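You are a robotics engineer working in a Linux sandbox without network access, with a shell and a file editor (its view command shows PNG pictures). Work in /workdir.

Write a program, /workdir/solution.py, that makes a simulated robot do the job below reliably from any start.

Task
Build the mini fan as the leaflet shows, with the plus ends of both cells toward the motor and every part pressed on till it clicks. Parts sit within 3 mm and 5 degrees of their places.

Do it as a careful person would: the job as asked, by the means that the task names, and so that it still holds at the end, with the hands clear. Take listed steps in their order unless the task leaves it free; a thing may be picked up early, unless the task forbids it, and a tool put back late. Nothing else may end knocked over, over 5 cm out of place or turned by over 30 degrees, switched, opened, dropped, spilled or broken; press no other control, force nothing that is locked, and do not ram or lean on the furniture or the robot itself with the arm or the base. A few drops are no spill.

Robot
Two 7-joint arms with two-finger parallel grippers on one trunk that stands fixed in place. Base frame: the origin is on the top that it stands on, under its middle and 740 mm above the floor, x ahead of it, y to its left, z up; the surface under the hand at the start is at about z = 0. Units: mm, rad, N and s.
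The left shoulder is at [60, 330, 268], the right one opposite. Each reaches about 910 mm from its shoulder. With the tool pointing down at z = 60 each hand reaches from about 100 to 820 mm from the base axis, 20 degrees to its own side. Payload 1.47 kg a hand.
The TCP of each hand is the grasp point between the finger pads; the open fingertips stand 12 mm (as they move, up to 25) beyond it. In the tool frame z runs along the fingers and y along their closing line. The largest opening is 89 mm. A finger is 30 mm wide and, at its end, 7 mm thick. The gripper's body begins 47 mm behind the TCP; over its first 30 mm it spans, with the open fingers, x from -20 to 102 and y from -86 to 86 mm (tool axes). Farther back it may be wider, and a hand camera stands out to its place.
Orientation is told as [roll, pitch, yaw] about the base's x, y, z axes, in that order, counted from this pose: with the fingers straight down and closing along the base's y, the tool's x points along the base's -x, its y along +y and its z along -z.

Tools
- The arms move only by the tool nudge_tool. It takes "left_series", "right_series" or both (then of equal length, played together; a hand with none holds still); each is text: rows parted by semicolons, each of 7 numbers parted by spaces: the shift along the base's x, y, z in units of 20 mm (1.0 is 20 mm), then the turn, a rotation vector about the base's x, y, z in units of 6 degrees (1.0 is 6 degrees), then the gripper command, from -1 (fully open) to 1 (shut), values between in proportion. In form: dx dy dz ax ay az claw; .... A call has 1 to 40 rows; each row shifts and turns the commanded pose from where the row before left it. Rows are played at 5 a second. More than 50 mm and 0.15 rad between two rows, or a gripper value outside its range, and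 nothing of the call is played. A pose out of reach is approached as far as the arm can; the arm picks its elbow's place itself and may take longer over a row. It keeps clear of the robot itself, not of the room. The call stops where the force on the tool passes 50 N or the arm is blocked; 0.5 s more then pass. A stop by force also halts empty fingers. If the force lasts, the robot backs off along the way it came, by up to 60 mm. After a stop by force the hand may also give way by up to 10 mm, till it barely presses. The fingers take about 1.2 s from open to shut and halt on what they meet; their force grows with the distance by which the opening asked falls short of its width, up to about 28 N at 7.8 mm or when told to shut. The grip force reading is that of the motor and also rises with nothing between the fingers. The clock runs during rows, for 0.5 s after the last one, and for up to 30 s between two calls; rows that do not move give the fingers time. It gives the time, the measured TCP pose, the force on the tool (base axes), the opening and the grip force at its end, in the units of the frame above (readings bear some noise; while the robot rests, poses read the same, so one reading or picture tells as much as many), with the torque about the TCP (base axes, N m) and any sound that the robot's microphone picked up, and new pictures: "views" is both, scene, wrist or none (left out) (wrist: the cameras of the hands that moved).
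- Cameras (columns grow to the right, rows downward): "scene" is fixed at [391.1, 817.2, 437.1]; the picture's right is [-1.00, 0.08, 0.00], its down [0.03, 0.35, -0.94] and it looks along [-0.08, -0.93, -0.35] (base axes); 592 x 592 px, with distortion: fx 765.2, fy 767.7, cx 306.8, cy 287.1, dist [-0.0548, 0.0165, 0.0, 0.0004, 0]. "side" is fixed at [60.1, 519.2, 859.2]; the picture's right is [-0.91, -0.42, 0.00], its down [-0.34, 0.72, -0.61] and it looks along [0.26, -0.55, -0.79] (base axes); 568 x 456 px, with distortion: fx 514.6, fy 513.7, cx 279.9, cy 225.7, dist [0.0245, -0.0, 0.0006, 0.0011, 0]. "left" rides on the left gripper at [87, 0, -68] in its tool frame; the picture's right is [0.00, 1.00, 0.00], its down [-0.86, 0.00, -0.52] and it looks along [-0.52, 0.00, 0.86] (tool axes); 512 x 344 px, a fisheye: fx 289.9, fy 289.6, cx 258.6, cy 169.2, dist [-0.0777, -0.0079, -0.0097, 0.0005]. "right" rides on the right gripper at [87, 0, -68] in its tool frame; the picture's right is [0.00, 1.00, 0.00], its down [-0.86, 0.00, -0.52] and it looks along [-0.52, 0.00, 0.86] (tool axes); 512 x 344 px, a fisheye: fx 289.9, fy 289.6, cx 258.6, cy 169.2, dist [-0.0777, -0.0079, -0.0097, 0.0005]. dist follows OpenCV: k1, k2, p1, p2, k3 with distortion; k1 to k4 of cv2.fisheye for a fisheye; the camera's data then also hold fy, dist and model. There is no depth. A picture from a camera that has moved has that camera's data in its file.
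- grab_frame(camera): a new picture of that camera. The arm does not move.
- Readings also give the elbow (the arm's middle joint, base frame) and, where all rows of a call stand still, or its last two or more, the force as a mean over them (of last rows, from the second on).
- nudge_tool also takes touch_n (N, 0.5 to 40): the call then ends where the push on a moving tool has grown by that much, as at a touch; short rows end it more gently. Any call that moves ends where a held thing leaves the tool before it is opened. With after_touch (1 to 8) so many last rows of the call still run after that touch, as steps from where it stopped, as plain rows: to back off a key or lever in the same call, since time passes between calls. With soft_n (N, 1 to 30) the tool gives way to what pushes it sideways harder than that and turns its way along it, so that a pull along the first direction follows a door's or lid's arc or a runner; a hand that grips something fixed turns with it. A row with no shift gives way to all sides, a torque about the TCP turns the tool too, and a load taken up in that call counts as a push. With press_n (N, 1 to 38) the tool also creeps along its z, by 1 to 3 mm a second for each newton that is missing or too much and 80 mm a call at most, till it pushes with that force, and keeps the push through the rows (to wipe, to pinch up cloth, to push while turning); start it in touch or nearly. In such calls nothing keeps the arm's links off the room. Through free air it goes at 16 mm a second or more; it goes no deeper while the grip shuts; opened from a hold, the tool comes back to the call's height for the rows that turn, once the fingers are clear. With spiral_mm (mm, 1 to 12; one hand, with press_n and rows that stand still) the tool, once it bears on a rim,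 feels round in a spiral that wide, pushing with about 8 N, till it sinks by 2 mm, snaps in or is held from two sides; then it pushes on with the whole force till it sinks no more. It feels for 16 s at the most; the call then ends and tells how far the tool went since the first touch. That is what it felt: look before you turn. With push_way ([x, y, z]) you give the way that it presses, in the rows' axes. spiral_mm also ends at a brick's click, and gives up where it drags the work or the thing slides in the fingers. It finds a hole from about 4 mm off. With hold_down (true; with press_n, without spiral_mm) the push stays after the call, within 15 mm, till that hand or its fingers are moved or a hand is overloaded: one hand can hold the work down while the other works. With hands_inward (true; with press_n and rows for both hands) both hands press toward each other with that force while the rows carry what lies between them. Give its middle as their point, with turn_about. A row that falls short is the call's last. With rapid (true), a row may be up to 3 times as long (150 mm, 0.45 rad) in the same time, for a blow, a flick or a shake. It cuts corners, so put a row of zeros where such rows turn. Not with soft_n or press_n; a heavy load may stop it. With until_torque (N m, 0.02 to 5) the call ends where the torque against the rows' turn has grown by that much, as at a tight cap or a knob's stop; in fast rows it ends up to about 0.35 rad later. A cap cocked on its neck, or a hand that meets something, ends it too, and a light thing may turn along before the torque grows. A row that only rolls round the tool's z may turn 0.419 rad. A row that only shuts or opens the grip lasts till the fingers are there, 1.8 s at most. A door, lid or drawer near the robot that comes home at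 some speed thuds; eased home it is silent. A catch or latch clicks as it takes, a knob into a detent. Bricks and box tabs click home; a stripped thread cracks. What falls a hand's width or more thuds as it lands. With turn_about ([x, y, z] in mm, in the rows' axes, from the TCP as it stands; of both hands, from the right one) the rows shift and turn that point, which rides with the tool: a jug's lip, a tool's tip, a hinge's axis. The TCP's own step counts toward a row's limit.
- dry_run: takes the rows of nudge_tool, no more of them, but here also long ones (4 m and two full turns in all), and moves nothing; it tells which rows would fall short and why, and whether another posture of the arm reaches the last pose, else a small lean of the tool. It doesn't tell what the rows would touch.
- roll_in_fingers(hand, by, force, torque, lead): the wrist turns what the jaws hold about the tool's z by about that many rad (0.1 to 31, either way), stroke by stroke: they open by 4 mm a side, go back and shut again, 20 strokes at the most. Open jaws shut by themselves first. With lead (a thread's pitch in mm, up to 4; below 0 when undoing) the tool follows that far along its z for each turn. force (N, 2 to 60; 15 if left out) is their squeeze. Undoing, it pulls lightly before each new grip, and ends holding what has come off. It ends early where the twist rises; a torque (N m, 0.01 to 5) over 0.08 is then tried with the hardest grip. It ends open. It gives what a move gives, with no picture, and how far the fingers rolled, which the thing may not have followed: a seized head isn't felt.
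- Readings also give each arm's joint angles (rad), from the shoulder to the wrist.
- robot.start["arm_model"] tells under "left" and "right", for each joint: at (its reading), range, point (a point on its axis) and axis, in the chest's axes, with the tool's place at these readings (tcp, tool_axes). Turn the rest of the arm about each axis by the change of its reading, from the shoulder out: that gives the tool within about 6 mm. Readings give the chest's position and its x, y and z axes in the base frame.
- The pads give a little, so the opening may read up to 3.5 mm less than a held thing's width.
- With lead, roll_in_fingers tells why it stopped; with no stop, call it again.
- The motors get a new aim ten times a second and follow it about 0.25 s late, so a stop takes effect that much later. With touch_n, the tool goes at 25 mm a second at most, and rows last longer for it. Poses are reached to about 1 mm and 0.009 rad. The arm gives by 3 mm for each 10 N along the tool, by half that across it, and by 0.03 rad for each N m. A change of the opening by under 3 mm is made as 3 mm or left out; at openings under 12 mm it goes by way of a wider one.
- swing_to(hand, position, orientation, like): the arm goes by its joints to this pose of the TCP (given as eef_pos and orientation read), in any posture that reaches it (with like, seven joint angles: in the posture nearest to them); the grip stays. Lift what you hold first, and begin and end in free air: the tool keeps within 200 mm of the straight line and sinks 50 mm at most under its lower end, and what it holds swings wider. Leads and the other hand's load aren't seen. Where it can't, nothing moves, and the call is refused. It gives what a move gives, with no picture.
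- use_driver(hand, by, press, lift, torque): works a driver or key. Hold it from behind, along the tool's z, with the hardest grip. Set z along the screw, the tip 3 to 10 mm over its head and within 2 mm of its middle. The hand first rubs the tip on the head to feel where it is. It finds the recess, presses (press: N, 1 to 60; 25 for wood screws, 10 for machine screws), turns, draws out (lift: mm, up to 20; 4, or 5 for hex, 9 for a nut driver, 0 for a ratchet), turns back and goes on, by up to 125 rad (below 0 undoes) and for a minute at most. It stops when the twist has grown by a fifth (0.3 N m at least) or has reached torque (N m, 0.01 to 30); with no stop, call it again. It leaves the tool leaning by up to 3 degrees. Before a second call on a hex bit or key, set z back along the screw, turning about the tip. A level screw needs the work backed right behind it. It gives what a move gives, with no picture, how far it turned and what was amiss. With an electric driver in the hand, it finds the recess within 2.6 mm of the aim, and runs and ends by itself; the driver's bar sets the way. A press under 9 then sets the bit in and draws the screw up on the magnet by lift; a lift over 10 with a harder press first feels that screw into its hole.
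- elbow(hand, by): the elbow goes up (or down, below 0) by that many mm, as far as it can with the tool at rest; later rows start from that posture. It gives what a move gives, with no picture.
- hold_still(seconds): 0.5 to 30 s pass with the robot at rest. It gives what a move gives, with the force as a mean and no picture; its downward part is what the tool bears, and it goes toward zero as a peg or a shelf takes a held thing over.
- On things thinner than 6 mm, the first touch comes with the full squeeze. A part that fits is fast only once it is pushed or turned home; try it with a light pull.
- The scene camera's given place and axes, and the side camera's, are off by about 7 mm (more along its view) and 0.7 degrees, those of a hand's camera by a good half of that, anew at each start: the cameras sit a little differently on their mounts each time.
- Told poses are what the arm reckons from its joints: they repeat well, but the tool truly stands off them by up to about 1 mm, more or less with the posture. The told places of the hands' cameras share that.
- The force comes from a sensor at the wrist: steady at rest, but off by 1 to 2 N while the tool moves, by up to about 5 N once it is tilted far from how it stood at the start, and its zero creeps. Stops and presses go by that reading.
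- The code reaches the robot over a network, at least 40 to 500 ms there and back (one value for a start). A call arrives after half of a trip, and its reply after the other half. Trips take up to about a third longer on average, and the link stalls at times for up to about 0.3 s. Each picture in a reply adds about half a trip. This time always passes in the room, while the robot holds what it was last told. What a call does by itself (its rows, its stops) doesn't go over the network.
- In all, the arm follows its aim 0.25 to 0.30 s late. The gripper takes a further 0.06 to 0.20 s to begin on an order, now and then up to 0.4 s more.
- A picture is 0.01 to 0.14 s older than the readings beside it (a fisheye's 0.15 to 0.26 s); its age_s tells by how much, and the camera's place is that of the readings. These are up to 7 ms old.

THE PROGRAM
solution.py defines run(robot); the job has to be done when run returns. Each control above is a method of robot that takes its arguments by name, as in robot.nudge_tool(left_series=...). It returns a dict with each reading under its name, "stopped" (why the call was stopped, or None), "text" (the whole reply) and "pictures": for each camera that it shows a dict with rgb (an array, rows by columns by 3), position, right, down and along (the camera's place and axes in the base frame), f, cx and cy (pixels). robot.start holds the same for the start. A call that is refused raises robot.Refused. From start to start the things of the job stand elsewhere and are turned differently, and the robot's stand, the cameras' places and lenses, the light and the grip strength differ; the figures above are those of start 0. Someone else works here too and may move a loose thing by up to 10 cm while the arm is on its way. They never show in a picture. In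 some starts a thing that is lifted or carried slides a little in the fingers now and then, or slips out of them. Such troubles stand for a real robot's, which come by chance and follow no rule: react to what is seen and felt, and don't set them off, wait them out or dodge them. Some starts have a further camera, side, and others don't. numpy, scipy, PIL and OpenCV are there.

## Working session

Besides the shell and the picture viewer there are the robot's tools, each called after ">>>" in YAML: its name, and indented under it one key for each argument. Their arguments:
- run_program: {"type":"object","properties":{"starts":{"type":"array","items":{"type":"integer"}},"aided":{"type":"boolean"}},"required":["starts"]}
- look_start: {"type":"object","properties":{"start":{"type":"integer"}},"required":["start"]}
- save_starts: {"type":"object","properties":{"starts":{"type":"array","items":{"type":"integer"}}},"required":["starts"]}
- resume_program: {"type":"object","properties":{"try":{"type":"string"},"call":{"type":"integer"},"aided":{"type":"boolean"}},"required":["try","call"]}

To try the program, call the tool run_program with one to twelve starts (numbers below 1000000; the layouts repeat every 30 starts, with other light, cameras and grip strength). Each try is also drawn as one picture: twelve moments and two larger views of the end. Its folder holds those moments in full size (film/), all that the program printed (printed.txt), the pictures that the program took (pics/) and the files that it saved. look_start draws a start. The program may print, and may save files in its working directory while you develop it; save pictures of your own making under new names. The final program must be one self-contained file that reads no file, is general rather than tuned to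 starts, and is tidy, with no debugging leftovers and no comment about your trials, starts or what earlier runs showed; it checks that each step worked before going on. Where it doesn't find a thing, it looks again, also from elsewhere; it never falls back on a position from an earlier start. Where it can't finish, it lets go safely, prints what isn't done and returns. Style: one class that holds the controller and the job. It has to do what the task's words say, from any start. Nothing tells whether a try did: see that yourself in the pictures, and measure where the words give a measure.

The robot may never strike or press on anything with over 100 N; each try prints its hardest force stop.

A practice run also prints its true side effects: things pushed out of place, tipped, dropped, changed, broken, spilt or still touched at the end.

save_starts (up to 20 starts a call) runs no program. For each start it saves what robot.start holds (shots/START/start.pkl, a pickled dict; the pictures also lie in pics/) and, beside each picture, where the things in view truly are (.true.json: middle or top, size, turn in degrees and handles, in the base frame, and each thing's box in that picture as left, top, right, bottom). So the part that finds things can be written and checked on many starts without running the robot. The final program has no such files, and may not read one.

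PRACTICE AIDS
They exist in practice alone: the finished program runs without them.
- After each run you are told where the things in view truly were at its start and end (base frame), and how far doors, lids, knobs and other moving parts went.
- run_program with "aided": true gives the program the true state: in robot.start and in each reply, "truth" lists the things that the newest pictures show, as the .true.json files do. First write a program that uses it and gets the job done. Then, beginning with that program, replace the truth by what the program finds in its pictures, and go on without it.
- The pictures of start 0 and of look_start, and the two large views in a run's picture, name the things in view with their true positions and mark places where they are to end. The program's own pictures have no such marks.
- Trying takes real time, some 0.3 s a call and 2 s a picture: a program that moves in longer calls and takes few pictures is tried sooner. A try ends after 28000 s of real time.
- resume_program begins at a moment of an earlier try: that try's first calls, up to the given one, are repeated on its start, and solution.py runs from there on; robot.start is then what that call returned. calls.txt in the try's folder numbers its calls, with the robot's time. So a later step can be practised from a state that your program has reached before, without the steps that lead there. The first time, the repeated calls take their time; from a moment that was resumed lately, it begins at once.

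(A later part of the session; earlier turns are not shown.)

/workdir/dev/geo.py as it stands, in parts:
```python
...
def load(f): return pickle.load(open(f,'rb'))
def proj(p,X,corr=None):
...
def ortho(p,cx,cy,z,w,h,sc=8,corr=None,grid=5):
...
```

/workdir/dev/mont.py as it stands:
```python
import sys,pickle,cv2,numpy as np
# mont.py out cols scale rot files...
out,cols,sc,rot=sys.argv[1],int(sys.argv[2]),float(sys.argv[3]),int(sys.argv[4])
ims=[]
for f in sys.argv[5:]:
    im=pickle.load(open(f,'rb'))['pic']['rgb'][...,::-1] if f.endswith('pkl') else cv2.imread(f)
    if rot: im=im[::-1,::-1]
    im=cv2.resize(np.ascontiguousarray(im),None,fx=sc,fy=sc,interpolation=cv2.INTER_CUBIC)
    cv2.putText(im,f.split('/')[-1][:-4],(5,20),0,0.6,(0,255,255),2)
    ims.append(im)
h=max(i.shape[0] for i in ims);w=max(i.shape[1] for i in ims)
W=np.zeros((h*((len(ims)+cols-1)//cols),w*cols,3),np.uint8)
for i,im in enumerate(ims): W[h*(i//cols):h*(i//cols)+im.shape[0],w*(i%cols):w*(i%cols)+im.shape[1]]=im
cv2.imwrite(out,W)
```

```bash
cd /workdir; R=runs/005_start0; cut -c1-75 $R/printed.txt | head -52; python3 - <<'E'
import pickle
print(pickle.load(open('runs/005_start0/dish1.pkl','rb'))['state']['text'])
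print(pickle.load(open('runs/005_start0/motor3.pkl','rb'))['state']['text'])
E
python3 dev/mont.py m1.png 4 1 1 $R/v*.pkl;python3 dev/mont.py m2.png 4 1 1 $R/{motor,dish,cage,prop}?.pkl
```

```text
go t 4.2 [329.8, -30.5, 149.4] [0.0, -0.002, 0.0] F [-0.2, -0.1, 0.1] T [0.
zero t 5.1 [330.1, -30.6, 149.7] [0.0, 0.0, 0.0] F [-0.3, -0.2, 0.0] T [0.0
zero t 5.9 [330.1, -30.6, 149.7] [0.0, 0.0, 0.0] F [-0.2, -0.1, -0.2] T [0.
zero t 6.7 [330.1, -30.6, 149.7] [0.0, 0.0, 0.0] F [-0.3, -0.1, -0.1] T [0.
+0.3x t 7.6 [330.1, -30.6, 149.7] [0.0, 0.0, 0.0] F [-0.1, -0.3, 0.0] T [0.
+0.3x t 8.4 [330.1, -30.6, 149.7] [0.0, 0.0, 0.0] F [-0.2, -0.2, 0.0] T [0.
+0.3x t 9.2 [331.4, -29.6, 149.8] [0.0, 0.0, 0.0] F [-0.2, -0.3, -0.2] T [0
+0.3x t 10.0 [331.3, -29.7, 149.7] [0.0, 0.0, 0.0] F [-0.2, -0.2, 0.1] T [0
+0.3x t 10.8 [331.3, -29.7, 149.7] [0.0, 0.0, 0.0] F [-0.1, -0.2, 0.0] T [0
+0.3x t 11.7 [332.4, -29.8, 149.8] [0.0, 0.0, 0.0] F [0.0, -0.4, -0.1] T [0
+0.3x t 12.5 [332.3, -29.8, 149.7] [0.0, 0.0, 0.0] F [-0.1, -0.3, -0.2] T [
+0.3x t 13.3 [332.3, -29.8, 149.7] [0.0, 0.0, 0.0] F [0.1, -0.2, 0.0] T [0.
-0.3y t 14.2 [332.3, -29.8, 149.7] [0.0, 0.0, 0.0] F [-0.1, -0.4, -0.1] T [
-0.3y t 15.0 [332.1, -30.9, 149.8] [0.0, 0.0, 0.0] F [-0.1, -0.2, 0.1] T [0
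-0.3y t 15.8 [332.1, -30.7, 149.9] [0.0, 0.0, 0.0] F [-0.2, -0.3, 0.0] T [0
-0.3y t 16.7 [332.1, -30.8, 149.9] [0.0, 0.0, 0.0] F [-0.2, -0.1, 0.0] T [0
-0.3y t 17.5 [332.1, -32.0, 149.6] [0.0, 0.0, 0.0] F [-0.1, 0.1, -0.3] T [-
-0.3y t 18.3 [332.1, -31.8, 149.7] [0.0, 0.0, 0.0] F [-0.2, -0.1, -0.2] T [
-0.3y t 19.2 [332.1, -31.9, 149.7] [0.0, 0.0, 0.0] F [-0.3, 0.0, -0.2] T [-
-0.3y t 20.0 [332.9, -32.9, 149.7] [0.0, 0.0, 0.002] F [-0.1, -0.3, 0.3] T 
go t 20.8 [330.2, -29.2, 149.6] [0.0, 0.0, 0.0] F [0.2, -0.2, 0.1] T [0.02,
go t 21.6 [329.1, -30.6, 150.5] [0.0, 0.0, 0.0] F [-0.1, 0.0, -0.1] T [0.01
go t 22.4 [330.2, -29.5, 150.6] [0.0, 0.0, 0.0] F [0.0, -0.3, 0.1] T [0.04,
go t 23.3 [330.2, -30.7, 149.2] [0.0, 0.0, 0.0] F [0.1, -0.4, 0.1] T [0.05,
go t 24.1 [330.2, -29.3, 150.4] [0.0, 0.0, 0.0] F [0.1, -0.4, 0.0] T [0.06,
go t 24.9 [330.1, -30.3, 149.4] [0.0, 0.0, 0.0] F [-0.1, -0.1, 0.1] T [0.02
v00 t 26.1 [313.7, -24.6, 100.6] [0.0, 0.0, 0.002] F [-0.3, 0.0, 0.1] T [0.
v01 t 28.1 [344.9, -25.3, 87.3] [0.002, 0.541, -0.002] F [-0.4, -0.3, -0.3]
v02 t 30.5 [331.9, 3.4, 86.4] [-0.002, 0.536, 0.796] F [-0.1, 0.1, 0.1] T [
v03 t 32.7 [304.9, 14.0, 87.3] [0.0, 0.541, 1.574] F [-0.3, -0.1, -0.6] T [
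v04 t 34.6 [304.5, -15.5, 100.2] [0.0, 0.002, 1.571] F [0.2, -0.4, 0.0] T [
v05 t 36.2 [305.3, -45.1, 110.0] [0.0, -0.302, 1.568] F [0.1, -0.3, 0.1] T 
v06 t 38.7 [312.3, -17.9, 100.8] [-0.003, 0.002, 0.798] F [0.2, -0.2, 0.0] 
v07 t 41.1 [284.2, -25.2, 109.8] [0.009, -0.302, 0.002] F [0.4, 0.0, 0.1] T
v08 t 43.4 [312.6, -31.6, 101.1] [-0.007, 0.004, -0.801] F [-0.2, -0.1, 0.1
v09 t 45.6 [304.3, -34.5, 100.7] [0.0, -0.005, -1.567] F [0.2, -0.4, -0.2] 
v10 t 47.5 [304.6, -63.9, 86.2] [0.0, 0.547, -1.572] F [0.0, -0.4, 0.3] T [
v11 t 49.7 [331.5, -52.3, 88.1] [0.002, 0.536, -0.799] F [0.2, 0.0, 0.0] T 
v12 t 52.3 [319.8, 78.8, 99.5] [-0.003, 0.002, -0.005] F [-0.4, 0.0, -0.1] 
v13 t 54.2 [349.6, 79.6, 86.7] [0.003, 0.536, 0.005] F [-0.3, -0.6, -0.3] T
v14 t 56.6 [336.9, 108.7, 86.7] [0.005, 0.541, 0.803] F [-0.1, -0.2, -0.1] 
v15 t 58.7 [310.1, 118.7, 86.3] [-0.002, 0.541, 1.568] F [-0.3, 0.0, -0.4] 
v16 t 60.7 [310.0, 89.6, 100.7] [0.002, 0.002, 1.573] F [-0.2, -0.2, 0.1] T
v17 t 62.2 [310.1, 60.1, 110.7] [-0.004, -0.306, 1.565] F [-0.2, 0.0, -0.2]
v18 t 64.6 [316.8, 87.0, 100.3] [0.0, 0.004, 0.799] F [-0.1, -0.1, -0.1] T 
v19 t 67.1 [289.5, 79.4, 110.8] [0.0, -0.301, 0.004] F [0.0, -0.2, -0.2] T 
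v20 t 69.4 [316.8, 73.2, 100.2] [0.003, 0.0, -0.806] F [-0.2, -0.1, 0.0] T 
v21 t 71.6 [310.8, 71.0, 99.8] [0.002, -0.002, -1.567] F [0.0, -0.3, -0.1] 
v22 t 73.6 [309.4, 40.7, 86.7] [-0.005, 0.543, -1.567] F [0.1, -0.3, 0.1] T
v23 t 75.7 [336.8, 52.2, 87.2] [-0.002, 0.539, -0.803] F [-0.4, 0.0, 0.1] T
motor0 t 79.9 [269.4, -144.5, 87.1] [0.007, 0.538, -0.002] F [-0.4, 0.1, -0
motor1 t 83.2 [195.8, -145.3, 113.8] [-0.001, -0.447, -0.003] F [0.3, -0.5,
time_s: 96.4
left_eef_pos: [300.1, 399.8, 299.5]
left_orientation: [0.0, 0.0, 0.002]
left_contact_force: [0.3, -0.3, -0.2]
left_ft_torque: [0.04, 0.04, 0.01]
left_opening: 88.7
left_grasp_force: 0.3
left_joint angles: [-1.841, 1.468, 2.471, 2.384, -0.77, 2.051, -2.342]
left_elbow: [14.9, 615.1, 339.0]
right_eef_pos: [232.6, -220.6, 91.9]
right_orientation: [0.002, -0.026, -0.004]
right_contact_force: [-0.4, -0.5, -0.1]
right_ft_torque: [0.06, -0.06, -0.01]
right_opening: 88.7
right_grasp_force: 0.1
right_joint angles: [-2.213, 0.927, 2.635, 3.114, -0.52, 0.935, -2.211]
right_elbow: [-44.0, -511.1, 481.0]
right hand out of reach, approached as far as the arm can: row 5 (row 5: the arm would meet the robot's body; short by 4.0 mm and 0.052 rad)
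right joints allow a turn about the tool's z of: [5.411, 0.0]
chest position: [-0.0, -0.1, 268.0]
chest axes: [[1.0, -0.0001, 0.0], [0.0001, 1.0, 0.0], [0.0, 0.0, 1.0]]
time_s: 88.5
left_eef_pos: [300.1, 399.7, 299.5]
left_orientation: [0.0, 0.0, 0.002]
left_contact_force: [0.1, -0.1, -0.2]
left_ft_torque: [0.02, 0.03, 0.0]
left_opening: 88.7
left_grasp_force: 0.1
left_joint angles: [-1.841, 1.468, 2.471, 2.384, -0.77, 2.051, -2.342]
left_elbow: [14.9, 615.1, 339.0]
right_eef_pos: [229.6, -152.5, 99.1]
right_orientation: [-0.003, 0.117, -1.569]
right_contact_force: [-0.3, -0.1, -0.1]
right_ft_torque: [0.02, -0.04, -0.01]
right_opening: 88.7
right_grasp_force: 0.0
right_joint angles: [-1.77, 0.871, 2.33, 3.011, -0.689, 0.855, -0.349]
right_elbow: [56.9, -535.1, 484.1]
right hand out of reach, approached as far as the arm can: row 5 (row 5: the arm would meet the robot's body; short by 4.0 mm and 0.052 rad)
right joints allow a turn about the tool's z of: [3.84, 0.0]
chest position: [-0.0, -0.1, 268.0]
chest axes: [[1.0, -0.0001, 0.0], [0.0001, 1.0, 0.0], [0.0, 0.0, 1.0]]
```

View /workdir/m2.png

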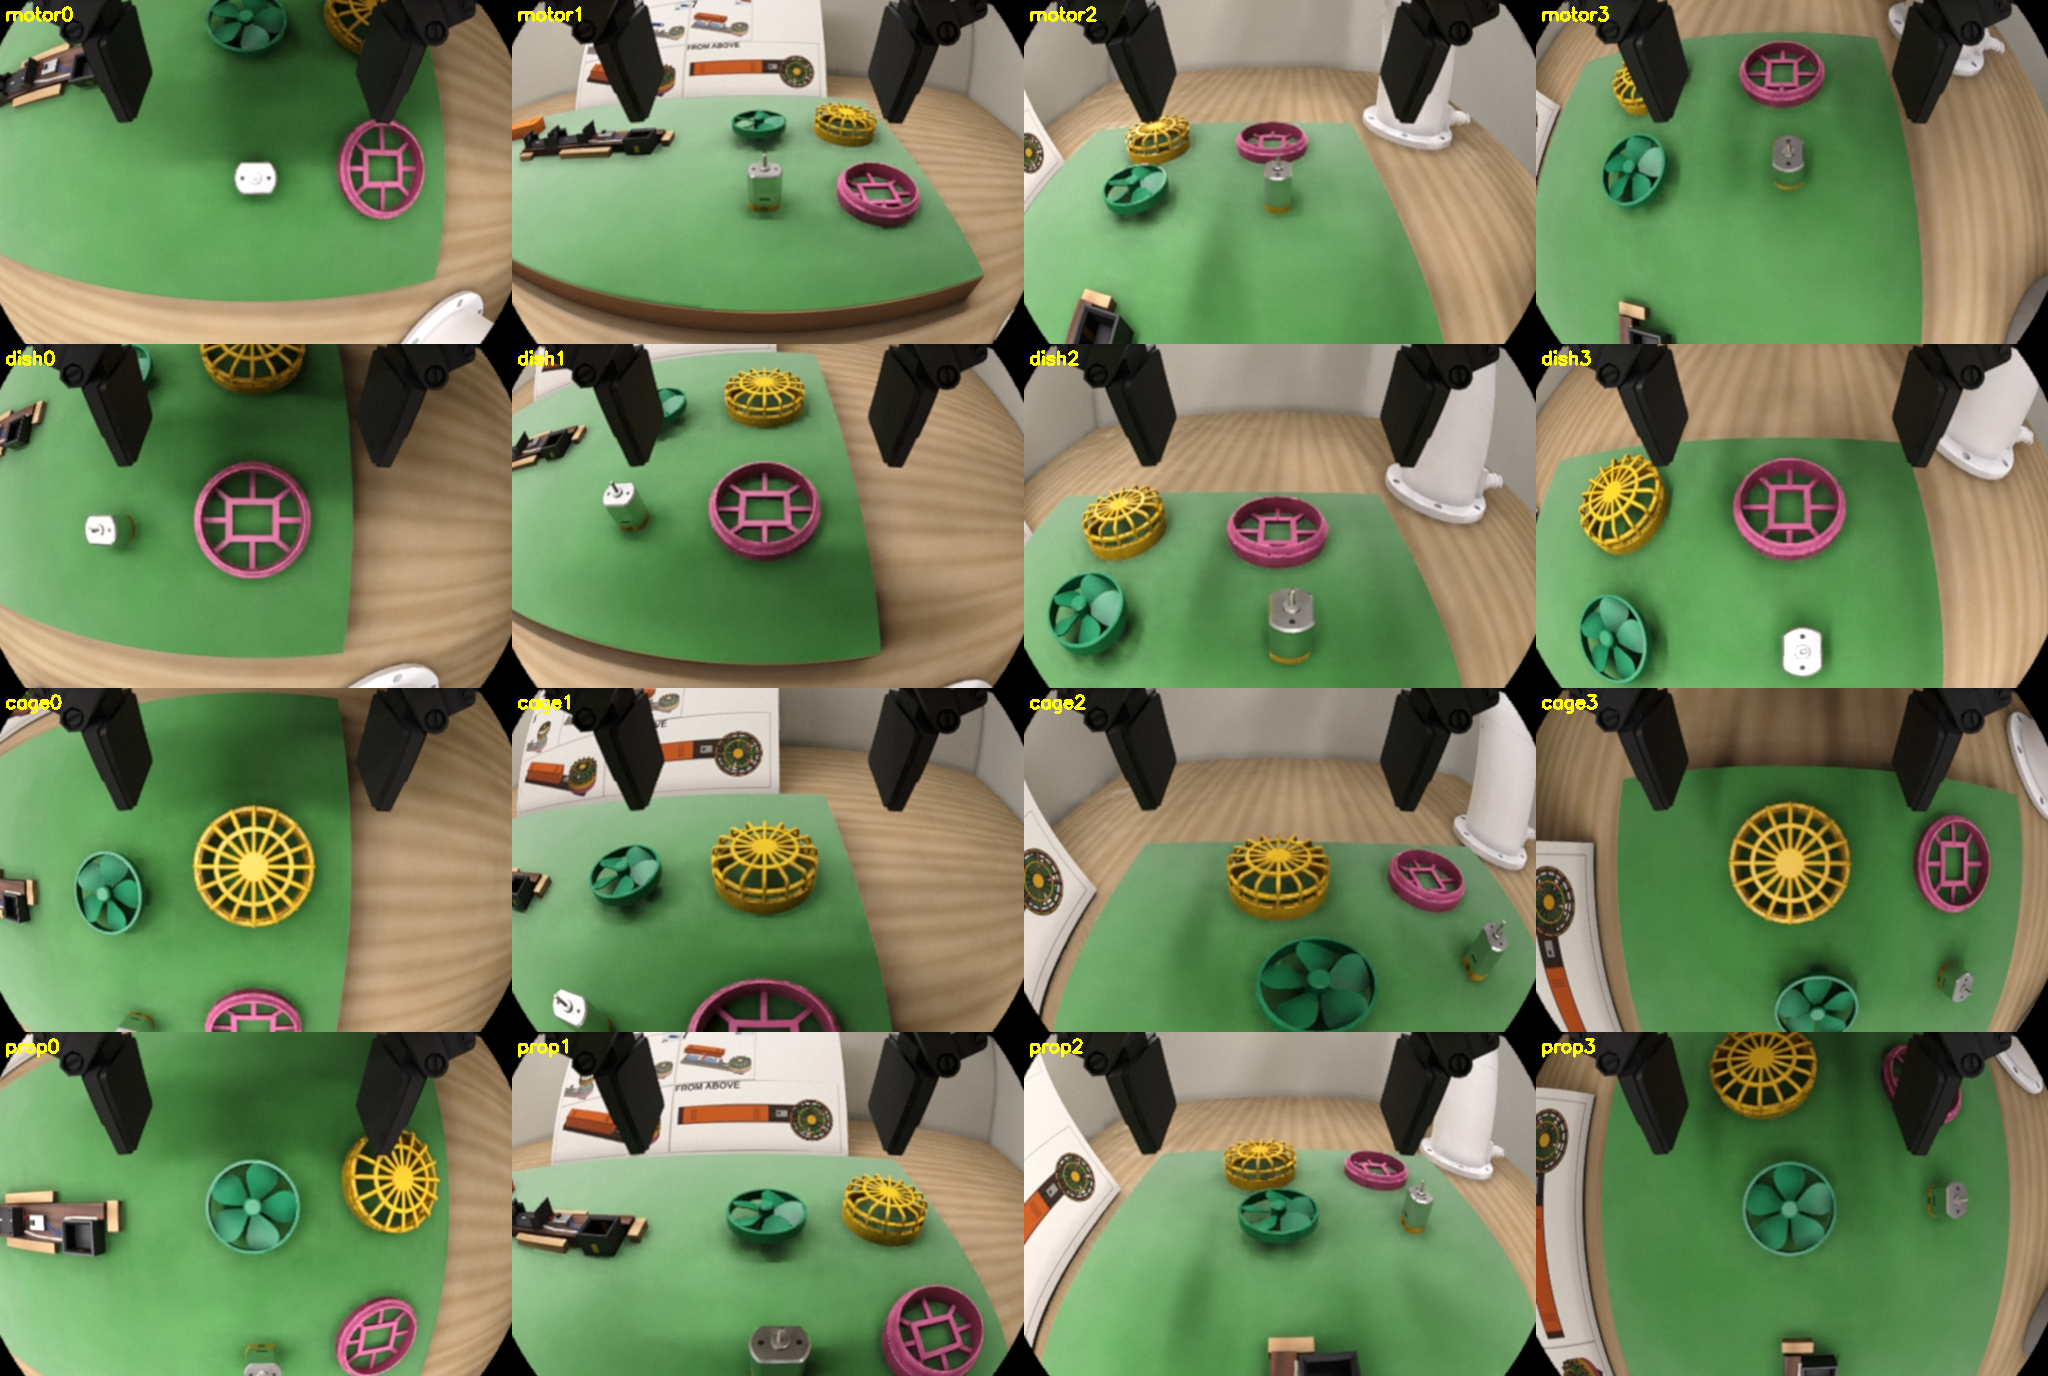

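```bash
cd /workdir; cat > t.py <<'E'
import sys; sys.path.insert(0,'dev')
from geo import *
from scipy.optimize import least_squares
from scipy import ndimage as ndi
import glob
np.set_printoptions(precision=3,suppress=True,linewidth=150)
R='runs/005_start0/'
fs=sorted(glob.glob(R+'v*.pkl'))+['runs/003_start0/%s_%s.pkl'%(a,b) for a in('head','mid','tail') for b in 'ab']
P=np.array([[310,118,35],[310,97,35],[310,61,35],[310,40,35.]])
corr=np.zeros(6)
for it in range(3):
  obs=[]
  for f in fs:
    p=load(f)['pic']; g=p['rgb'].astype(np.float32).min(2)
    for j,X in enumerate(P):
        uv=proj(p,X,corr)
        if not(30<uv[0]<480 and 15<uv[1]<330): continue
        u,v=np.round(uv).astype(int); r=14 if it==0 else 9
        w=g[v-r:v+r+1,u-r:u+r+1]
        t=w-ndi.grey_opening(g,size=(9,9))[v-r:v+r+1,u-r:u+r+1]
        if t.max()<50: continue
        lab,n=ndi.label(t>0.5*t.max()); l=lab[np.unravel_index(t.argmax(),t.shape)]
        m=ndi.binary_dilation(lab==l,iterations=1)
        c=ndi.center_of_mass(np.maximum(t-0.2*t.max(),0)*m)
        obs.append((p,j,np.array([u-r+c[1],v-r+c[0]]),f))
  def res(x): return np.concatenate([proj(p,x[6+3*j:9+3*j],x[:6])-uv for p,j,uv,f in obs])
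  s=least_squares(res,np.r_[corr,P.ravel()],loss='cauchy',f_scale=0.5)
  corr=s.x[:6];P=s.x[6:].reshape(-1,3)
  print(len(obs),corr,np.degrees(corr[3:]),'\n',P,np.median(np.abs(s.fun)))
r=s.fun.reshape(-1,2)
for f in fs: print(f[-10:],[tuple(np.round(r[i],1).tolist()) for i,o in enumerate(obs) if o[3]==f])
np.save('corr0.npy',corr)
E
python3 t.py
```

```text
106 [ 0.217  0.777  4.946 -0.002  0.003 -0.006] [-0.139  0.183 -0.333] 
 [[310.442 116.944  36.803]
 [310.431  96.593  37.156]
 [310.506  60.81   37.044]
 [310.492  40.466  37.122]] 0.33268228677403044
104 [ 0.135  0.731  5.027 -0.003  0.004 -0.006] [-0.158  0.215 -0.356] 
 [[310.437 116.923  36.87 ]
 [310.451  96.585  37.13 ]
 [310.499  60.815  37.016]
 [310.5    40.473  37.086]] 0.32696622577064716
104 [ 0.135  0.731  5.027 -0.003  0.004 -0.006] [-0.158  0.215 -0.356] 
 [[310.437 116.923  36.87 ]
 [310.451  96.585  37.13 ]
 [310.499  60.815  37.016]
 [310.5    40.473  37.086]] 0.3269634193107862
t0/v00.pkl [(-0.7, -0.1), (-0.6, 0.0), (-0.8, -0.1), (-0.8, -0.2)]
t0/v01.pkl [(0.3, 0.5), (0.6, 0.5), (0.6, 0.6), (0.6, 0.6)]
t0/v02.pkl [(-0.1, -0.1), (-0.0, 0.1)]
t0/v03.pkl [(-0.4, 0.9), (-0.6, 1.1)]
t0/v04.pkl [(-0.0, -0.1), (-0.2, 0.1), (-0.1, 0.1)]
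t0/v05.pkl [(0.8, 3.5), (0.4, -4.7), (0.3, 1.0)]
t0/v06.pkl [(-0.3, -0.2), (-0.1, -0.0)]
t0/v07.pkl [(0.3, 0.0), (1.3, -1.2), (-0.1, -0.1), (-0.7, -0.0)]
t0/v08.pkl [(1.0, 0.0), (0.8, -0.1), (1.0, -0.3)]
t0/v09.pkl [(0.7, 0.2)]
t0/v10.pkl [(-0.1, -0.4), (-0.1, -0.2)]
t0/v11.pkl [(-0.7, -1.3), (-0.6, -1.4), (-0.6, -1.3), (-0.7, -1.3)]
t0/v12.pkl [(0.2, -0.4), (0.2, -0.2), (-0.0, -0.4), (-0.0, -0.2)]
t0/v13.pkl [(-0.1, -0.3), (-0.2, -0.1), (-0.1, -0.0), (-0.1, -0.3)]
t0/v14.pkl [(-0.5, 0.4), (-0.5, 0.5), (-0.8, 0.2), (-0.9, 0.2)]
t0/v15.pkl [(0.8, 0.9), (0.8, 0.9), (0.6, 0.7), (0.4, 0.7)]
t0/v16.pkl [(0.3, -0.8), (0.2, -0.7), (0.2, -0.9), (0.3, -1.1)]
t0/v17.pkl [(-0.6, 0.6), (-0.6, -0.3), (-0.8, 0.6), (-0.9, 0.5)]
t0/v18.pkl [(-0.1, 0.1), (0.0, 0.4), (0.1, 0.3), (0.1, 0.4)]
t0/v19.pkl [(0.4, -0.2), (0.1, 0.1), (0.1, -0.6), (0.1, -0.5)]
t0/v20.pkl [(1.0, 0.6), (0.9, 0.6), (0.8, 0.4), (0.8, 0.2)]
t0/v21.pkl [(0.6, 0.3), (0.4, 0.6), (0.4, 0.2), (0.4, 0.1)]
t0/v22.pkl [(0.2, -0.2), (-0.1, -0.1), (0.1, -0.1), (0.0, -0.0)]
t0/v23.pkl [(-0.2, -0.0), (-0.3, -0.0), (-0.2, 0.1), (-0.1, 0.3)]
head_a.pkl [(0.3, -0.1), (0.2, -0.2), (0.2, -0.1)]
head_b.pkl [(-0.4, -0.3), (-0.6, -0.3), (-0.7, -0.3)]
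/mid_a.pkl [(-0.3, 0.4), (-0.3, 0.5), (-0.5, 0.4), (-0.4, 0.3)]
/mid_b.pkl [(-0.3, 0.1), (-0.0, 0.1), (-0.4, -0.1), (-0.4, -0.2)]
tail_a.pkl [(0.2, -0.4), (0.3, -0.2), (0.3, -0.5), (0.2, -0.5)]
tail_b.pkl [(-0.3, -1.4), (-0.1, -1.2), (-0.1, -1.2), (0.1, -1.2)]
```

```bash
cd /workdir; cat >> t.py <<'E'
# per-view correction, stick shifted so that marks are at x=310
P0=np.array([[310,116.8,37],[310,96.5,37],[310,60.8,37],[310,40.5,37.]])
vc={}
for f in fs:
    o=[o for i,o in enumerate(obs) if o[3]==f]
    if len(o)<2 or 'v05' in f or 'v07' in f: continue
    s=least_squares(lambda x: np.r_[np.concatenate([proj(p,P0[j],corr+np.r_[x,0,0,0])-uv for p,j,uv,_ in o]),x*0.3],np.zeros(3))
    vc[f]=corr+np.r_[s.x,0,0,0]
pickle.dump(vc,open('vc0.pkl','wb'))
E
python3 t.py >/dev/null; cat > t2.py <<'E'
import sys; sys.path.insert(0,'dev')
from geo import *
vc=pickle.load(open('vc0.pkl','rb'))
def avg(fs,cx,cy,z,w,h,sc):
    ims=[ortho(load(f)['pic'],cx,cy,z,w,h,sc,vc[f]) for f in fs]
    return np.mean(ims,0).astype(np.uint8)
fs=[f for f in vc if any(k in f for k in ['v00','v01','v02','v03','v04','v06','v08','v10','v11','head'])]
rows=[np.hstack([avg(fs,305,-30,z,64,50,10) for z in zs]) for zs in [(25,31,33),(35,37,39),(45,47,49),(50,51,52)]]
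cv2.imwrite('m1.png',np.vstack(rows))
fs=[f for f in vc if any(k in f for k in ['v12','v13','v14','v15','v16','v17','v18','v19','v20','v21','v22','v23','mid','tail'])]
rows=[avg(fs,310,80,z,160,40,10) for z in (33,37,45,47,51)]
cv2.imwrite('m2.png',np.vstack(rows))
E
python3 t2.py
```

```text
(no output)
```

View /workdir/m1.png

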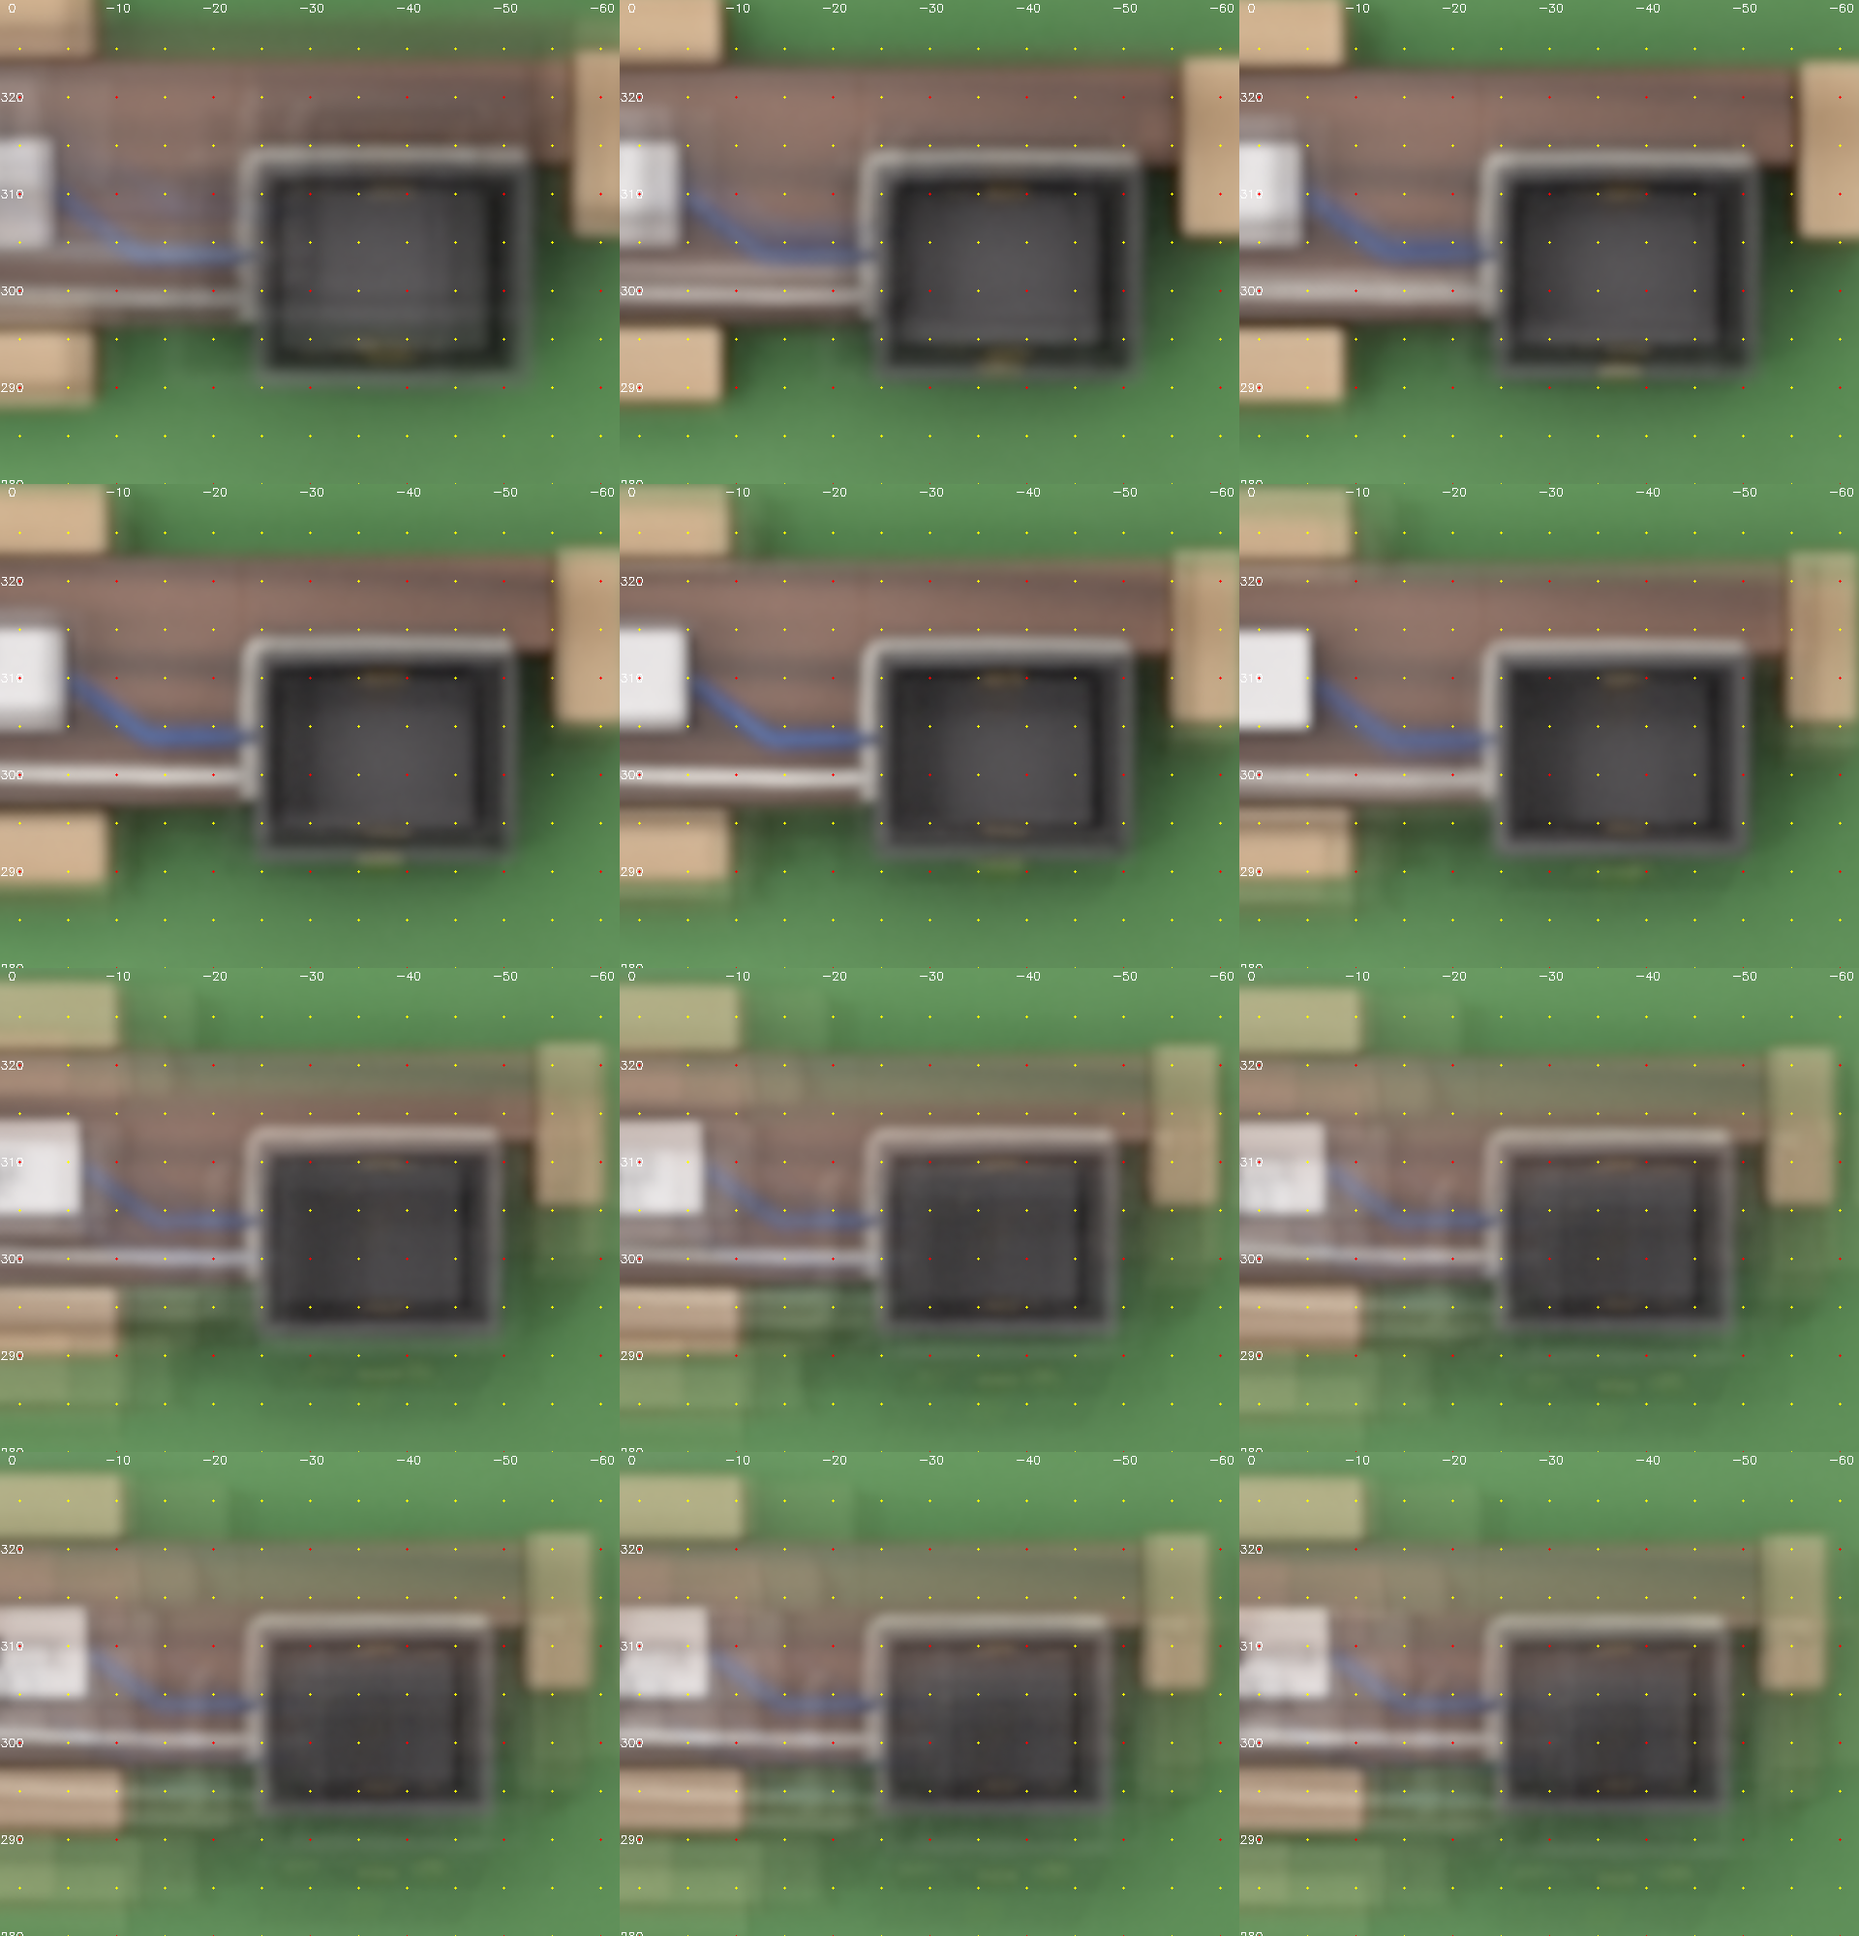

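View /workdir/m2.png

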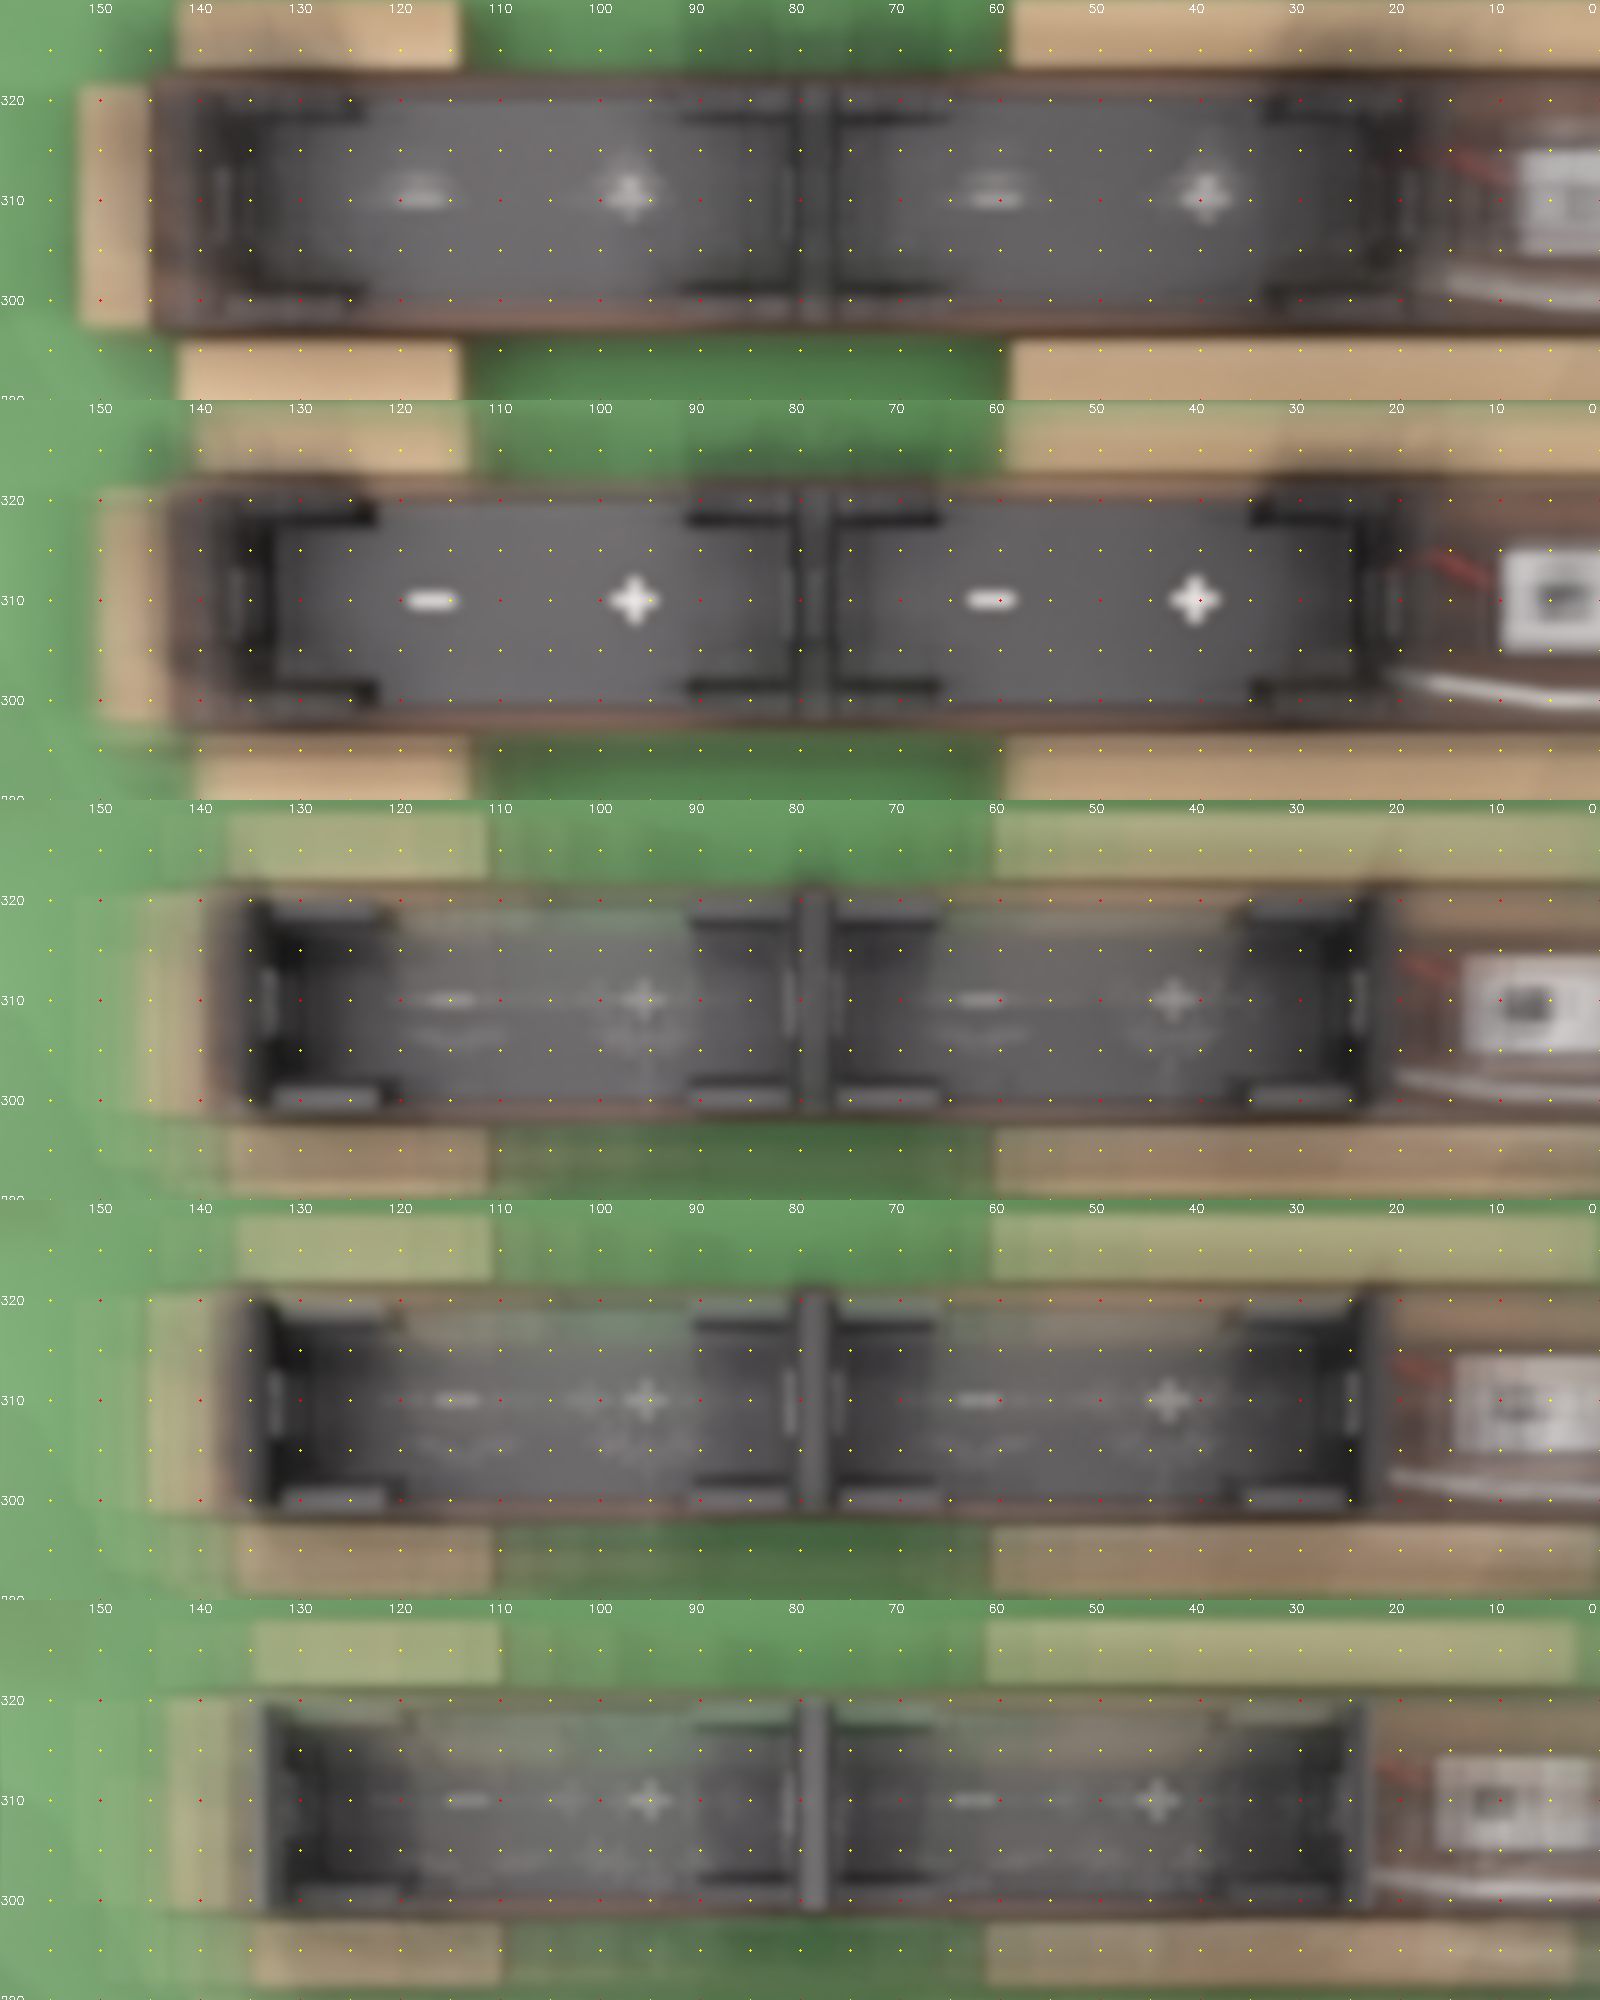

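```bash
cd /workdir; cat > dev/base.py <<'E'
import numpy as np, cv2, pickle, math
from scipy.spatial.transform import Rotation as Rot
R0=np.diag([-1.,1.,-1.])
Q=-math.pi/2
def rpy(o): return Rot.from_euler('xyz',o)
def ext(w): return 12+math.sqrt(55**2-(35.465-(88.7-w)/2)**2)-42.04
SKIP=('_eef_pos','_orientation','_contact_force','_ft_torque','_opening','_grasp_force','_joint angles','_elbow','chest ','time_s','joints allow')
class B:
    def __init__(s,robot):
        s.r=robot; s.last=robot.start; s.n=0; s.truth=robot.start.get('truth')
        s.claw={h:(-1 if s.last[h+'_opening']>85 else 1 if s.last[h+'_grasp_force']>5 else 1-2*s.last[h+'_opening']/88.7) for h in('left','right')}
        s.aim={}; s.aimo={}
        for h in('left','right'): s.sync(h)
    def sync(s,h): s.aim[h]=s.pos(h); s.aimo[h]=rpy(s.ori(h))
    def pos(s,h): return np.array(s.last[h+'_eef_pos'],float)
    def ori(s,h): return np.array(s.last[h+'_orientation'],float)
    def rows(s,h,rows,**k):
        t='; '.join(' '.join('%.5f'%v for v in r) for r in rows)
        s.last=s.r.nudge_tool(**{h+'_series':t},**k)
        s.claw[h]=rows[-1][6]
        for r in rows:
            s.aim[h]=s.aim[h]+20*np.array(r[:3]); s.aimo[h]=Rot.from_rotvec(np.radians(6*np.array(r[3:6])))*s.aimo[h]
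        if s.last['stopped'] or 'press_n' in k or 'out of reach' in s.last['text']: s.sync(h)
        return s.last
    def go(s,h,p,o=None,step=30,claw=None,settle=0,**k):
        d=np.array(p,float)-s.aim[h]
        rv=np.zeros(3) if o is None else (rpy(o)*s.aimo[h].inv()).as_rotvec()
        n=max(1,math.ceil(np.linalg.norm(d)/step),math.ceil(np.linalg.norm(rv)/0.13))
        c=s.claw[h] if claw is None else claw
        rows=[list(d/n/20)+list(np.degrees(rv)/n/6)+[c]]*n+[[0]*6+[c]]*settle
        return s.rows(h,rows,**k)
    def by(s,h,d,**k): return s.go(h,s.aim[h]+np.array(d),**k)
    def grip(s,h,w,n=1):
        c=1-2*w/88.7
        return s.rows(h,[[0]*6+[float(np.clip(c,-1,1))]]*n)
    def still(s,h,n,**k): return s.rows(h,[[0]*6+[s.claw[h]]]*n,**k)
    def show(s,h,tag=''):
        l=s.last
        ex=[x for x in l['text'].split('\n') if not any(k in x.split(':')[0] for k in SKIP)]
        print(tag,'t',l['time_s'],np.round(s.aim[h],1).tolist(),l[h+'_eef_pos'],l[h+'_orientation'],'F',l[h+'_contact_force'],'T',l[h+'_ft_torque'],'w',l[h+'_opening'],'g',l[h+'_grasp_force'],ex or '')
    def snap(s,h,tag,name=None):
        r=s.r.grab_frame(camera=h)
        p=r['pictures'][h]; s.truth=r.get('truth')
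        pickle.dump(dict(pic=p,state={k:v for k,v in s.last.items() if k!='pictures'},truth=r.get('truth')),open(f'{tag}.pkl','wb'))
        if name: print('   TRUE',[(t['centre'],t['yaw'],t['tilt'],t['foot_top_z']) for t in s.truth or [] if name in t['name']])
        return p
E
cat dev/base.py > solution.py; cat >> solution.py <<'E'
def run(robot):
    b=B(robot)
    h='right'
    b.go('left',[300,400,300],[0,0,0])
    b.go(h,[230,-145,130],[0,0,Q],claw=0.1); b.show(h,'above')
    b.go(h,[230,-145,67],step=15); b.show(h,'down'); b.snap(h,'a0','motor')
    b.grip(h,0); b.show(h,'grip'); b.snap(h,'a1','motor')
    b.by(h,[0,0,40]); b.show(h,'lift'); b.snap(h,'a2','motor')
    b.go(h,[302,-36.7,107]); b.show(h,'over')
    b.go(h,[302,-36.7,94]); b.show(h,'over'); b.snap(h,'a3','motor')
    for i in range(30):
        b.by(h,[0,0,-1.5]); b.show(h,'in')
        if b.last[h+'_contact_force'][2]>30: break
    b.snap(h,'a4','motor')
    b.grip(h,35); b.show(h,'open')
    b.by(h,[0,0,40]); b.show(h,'lift'); b.snap(h,'a5','motor')
E
```

```text
(no output)
```

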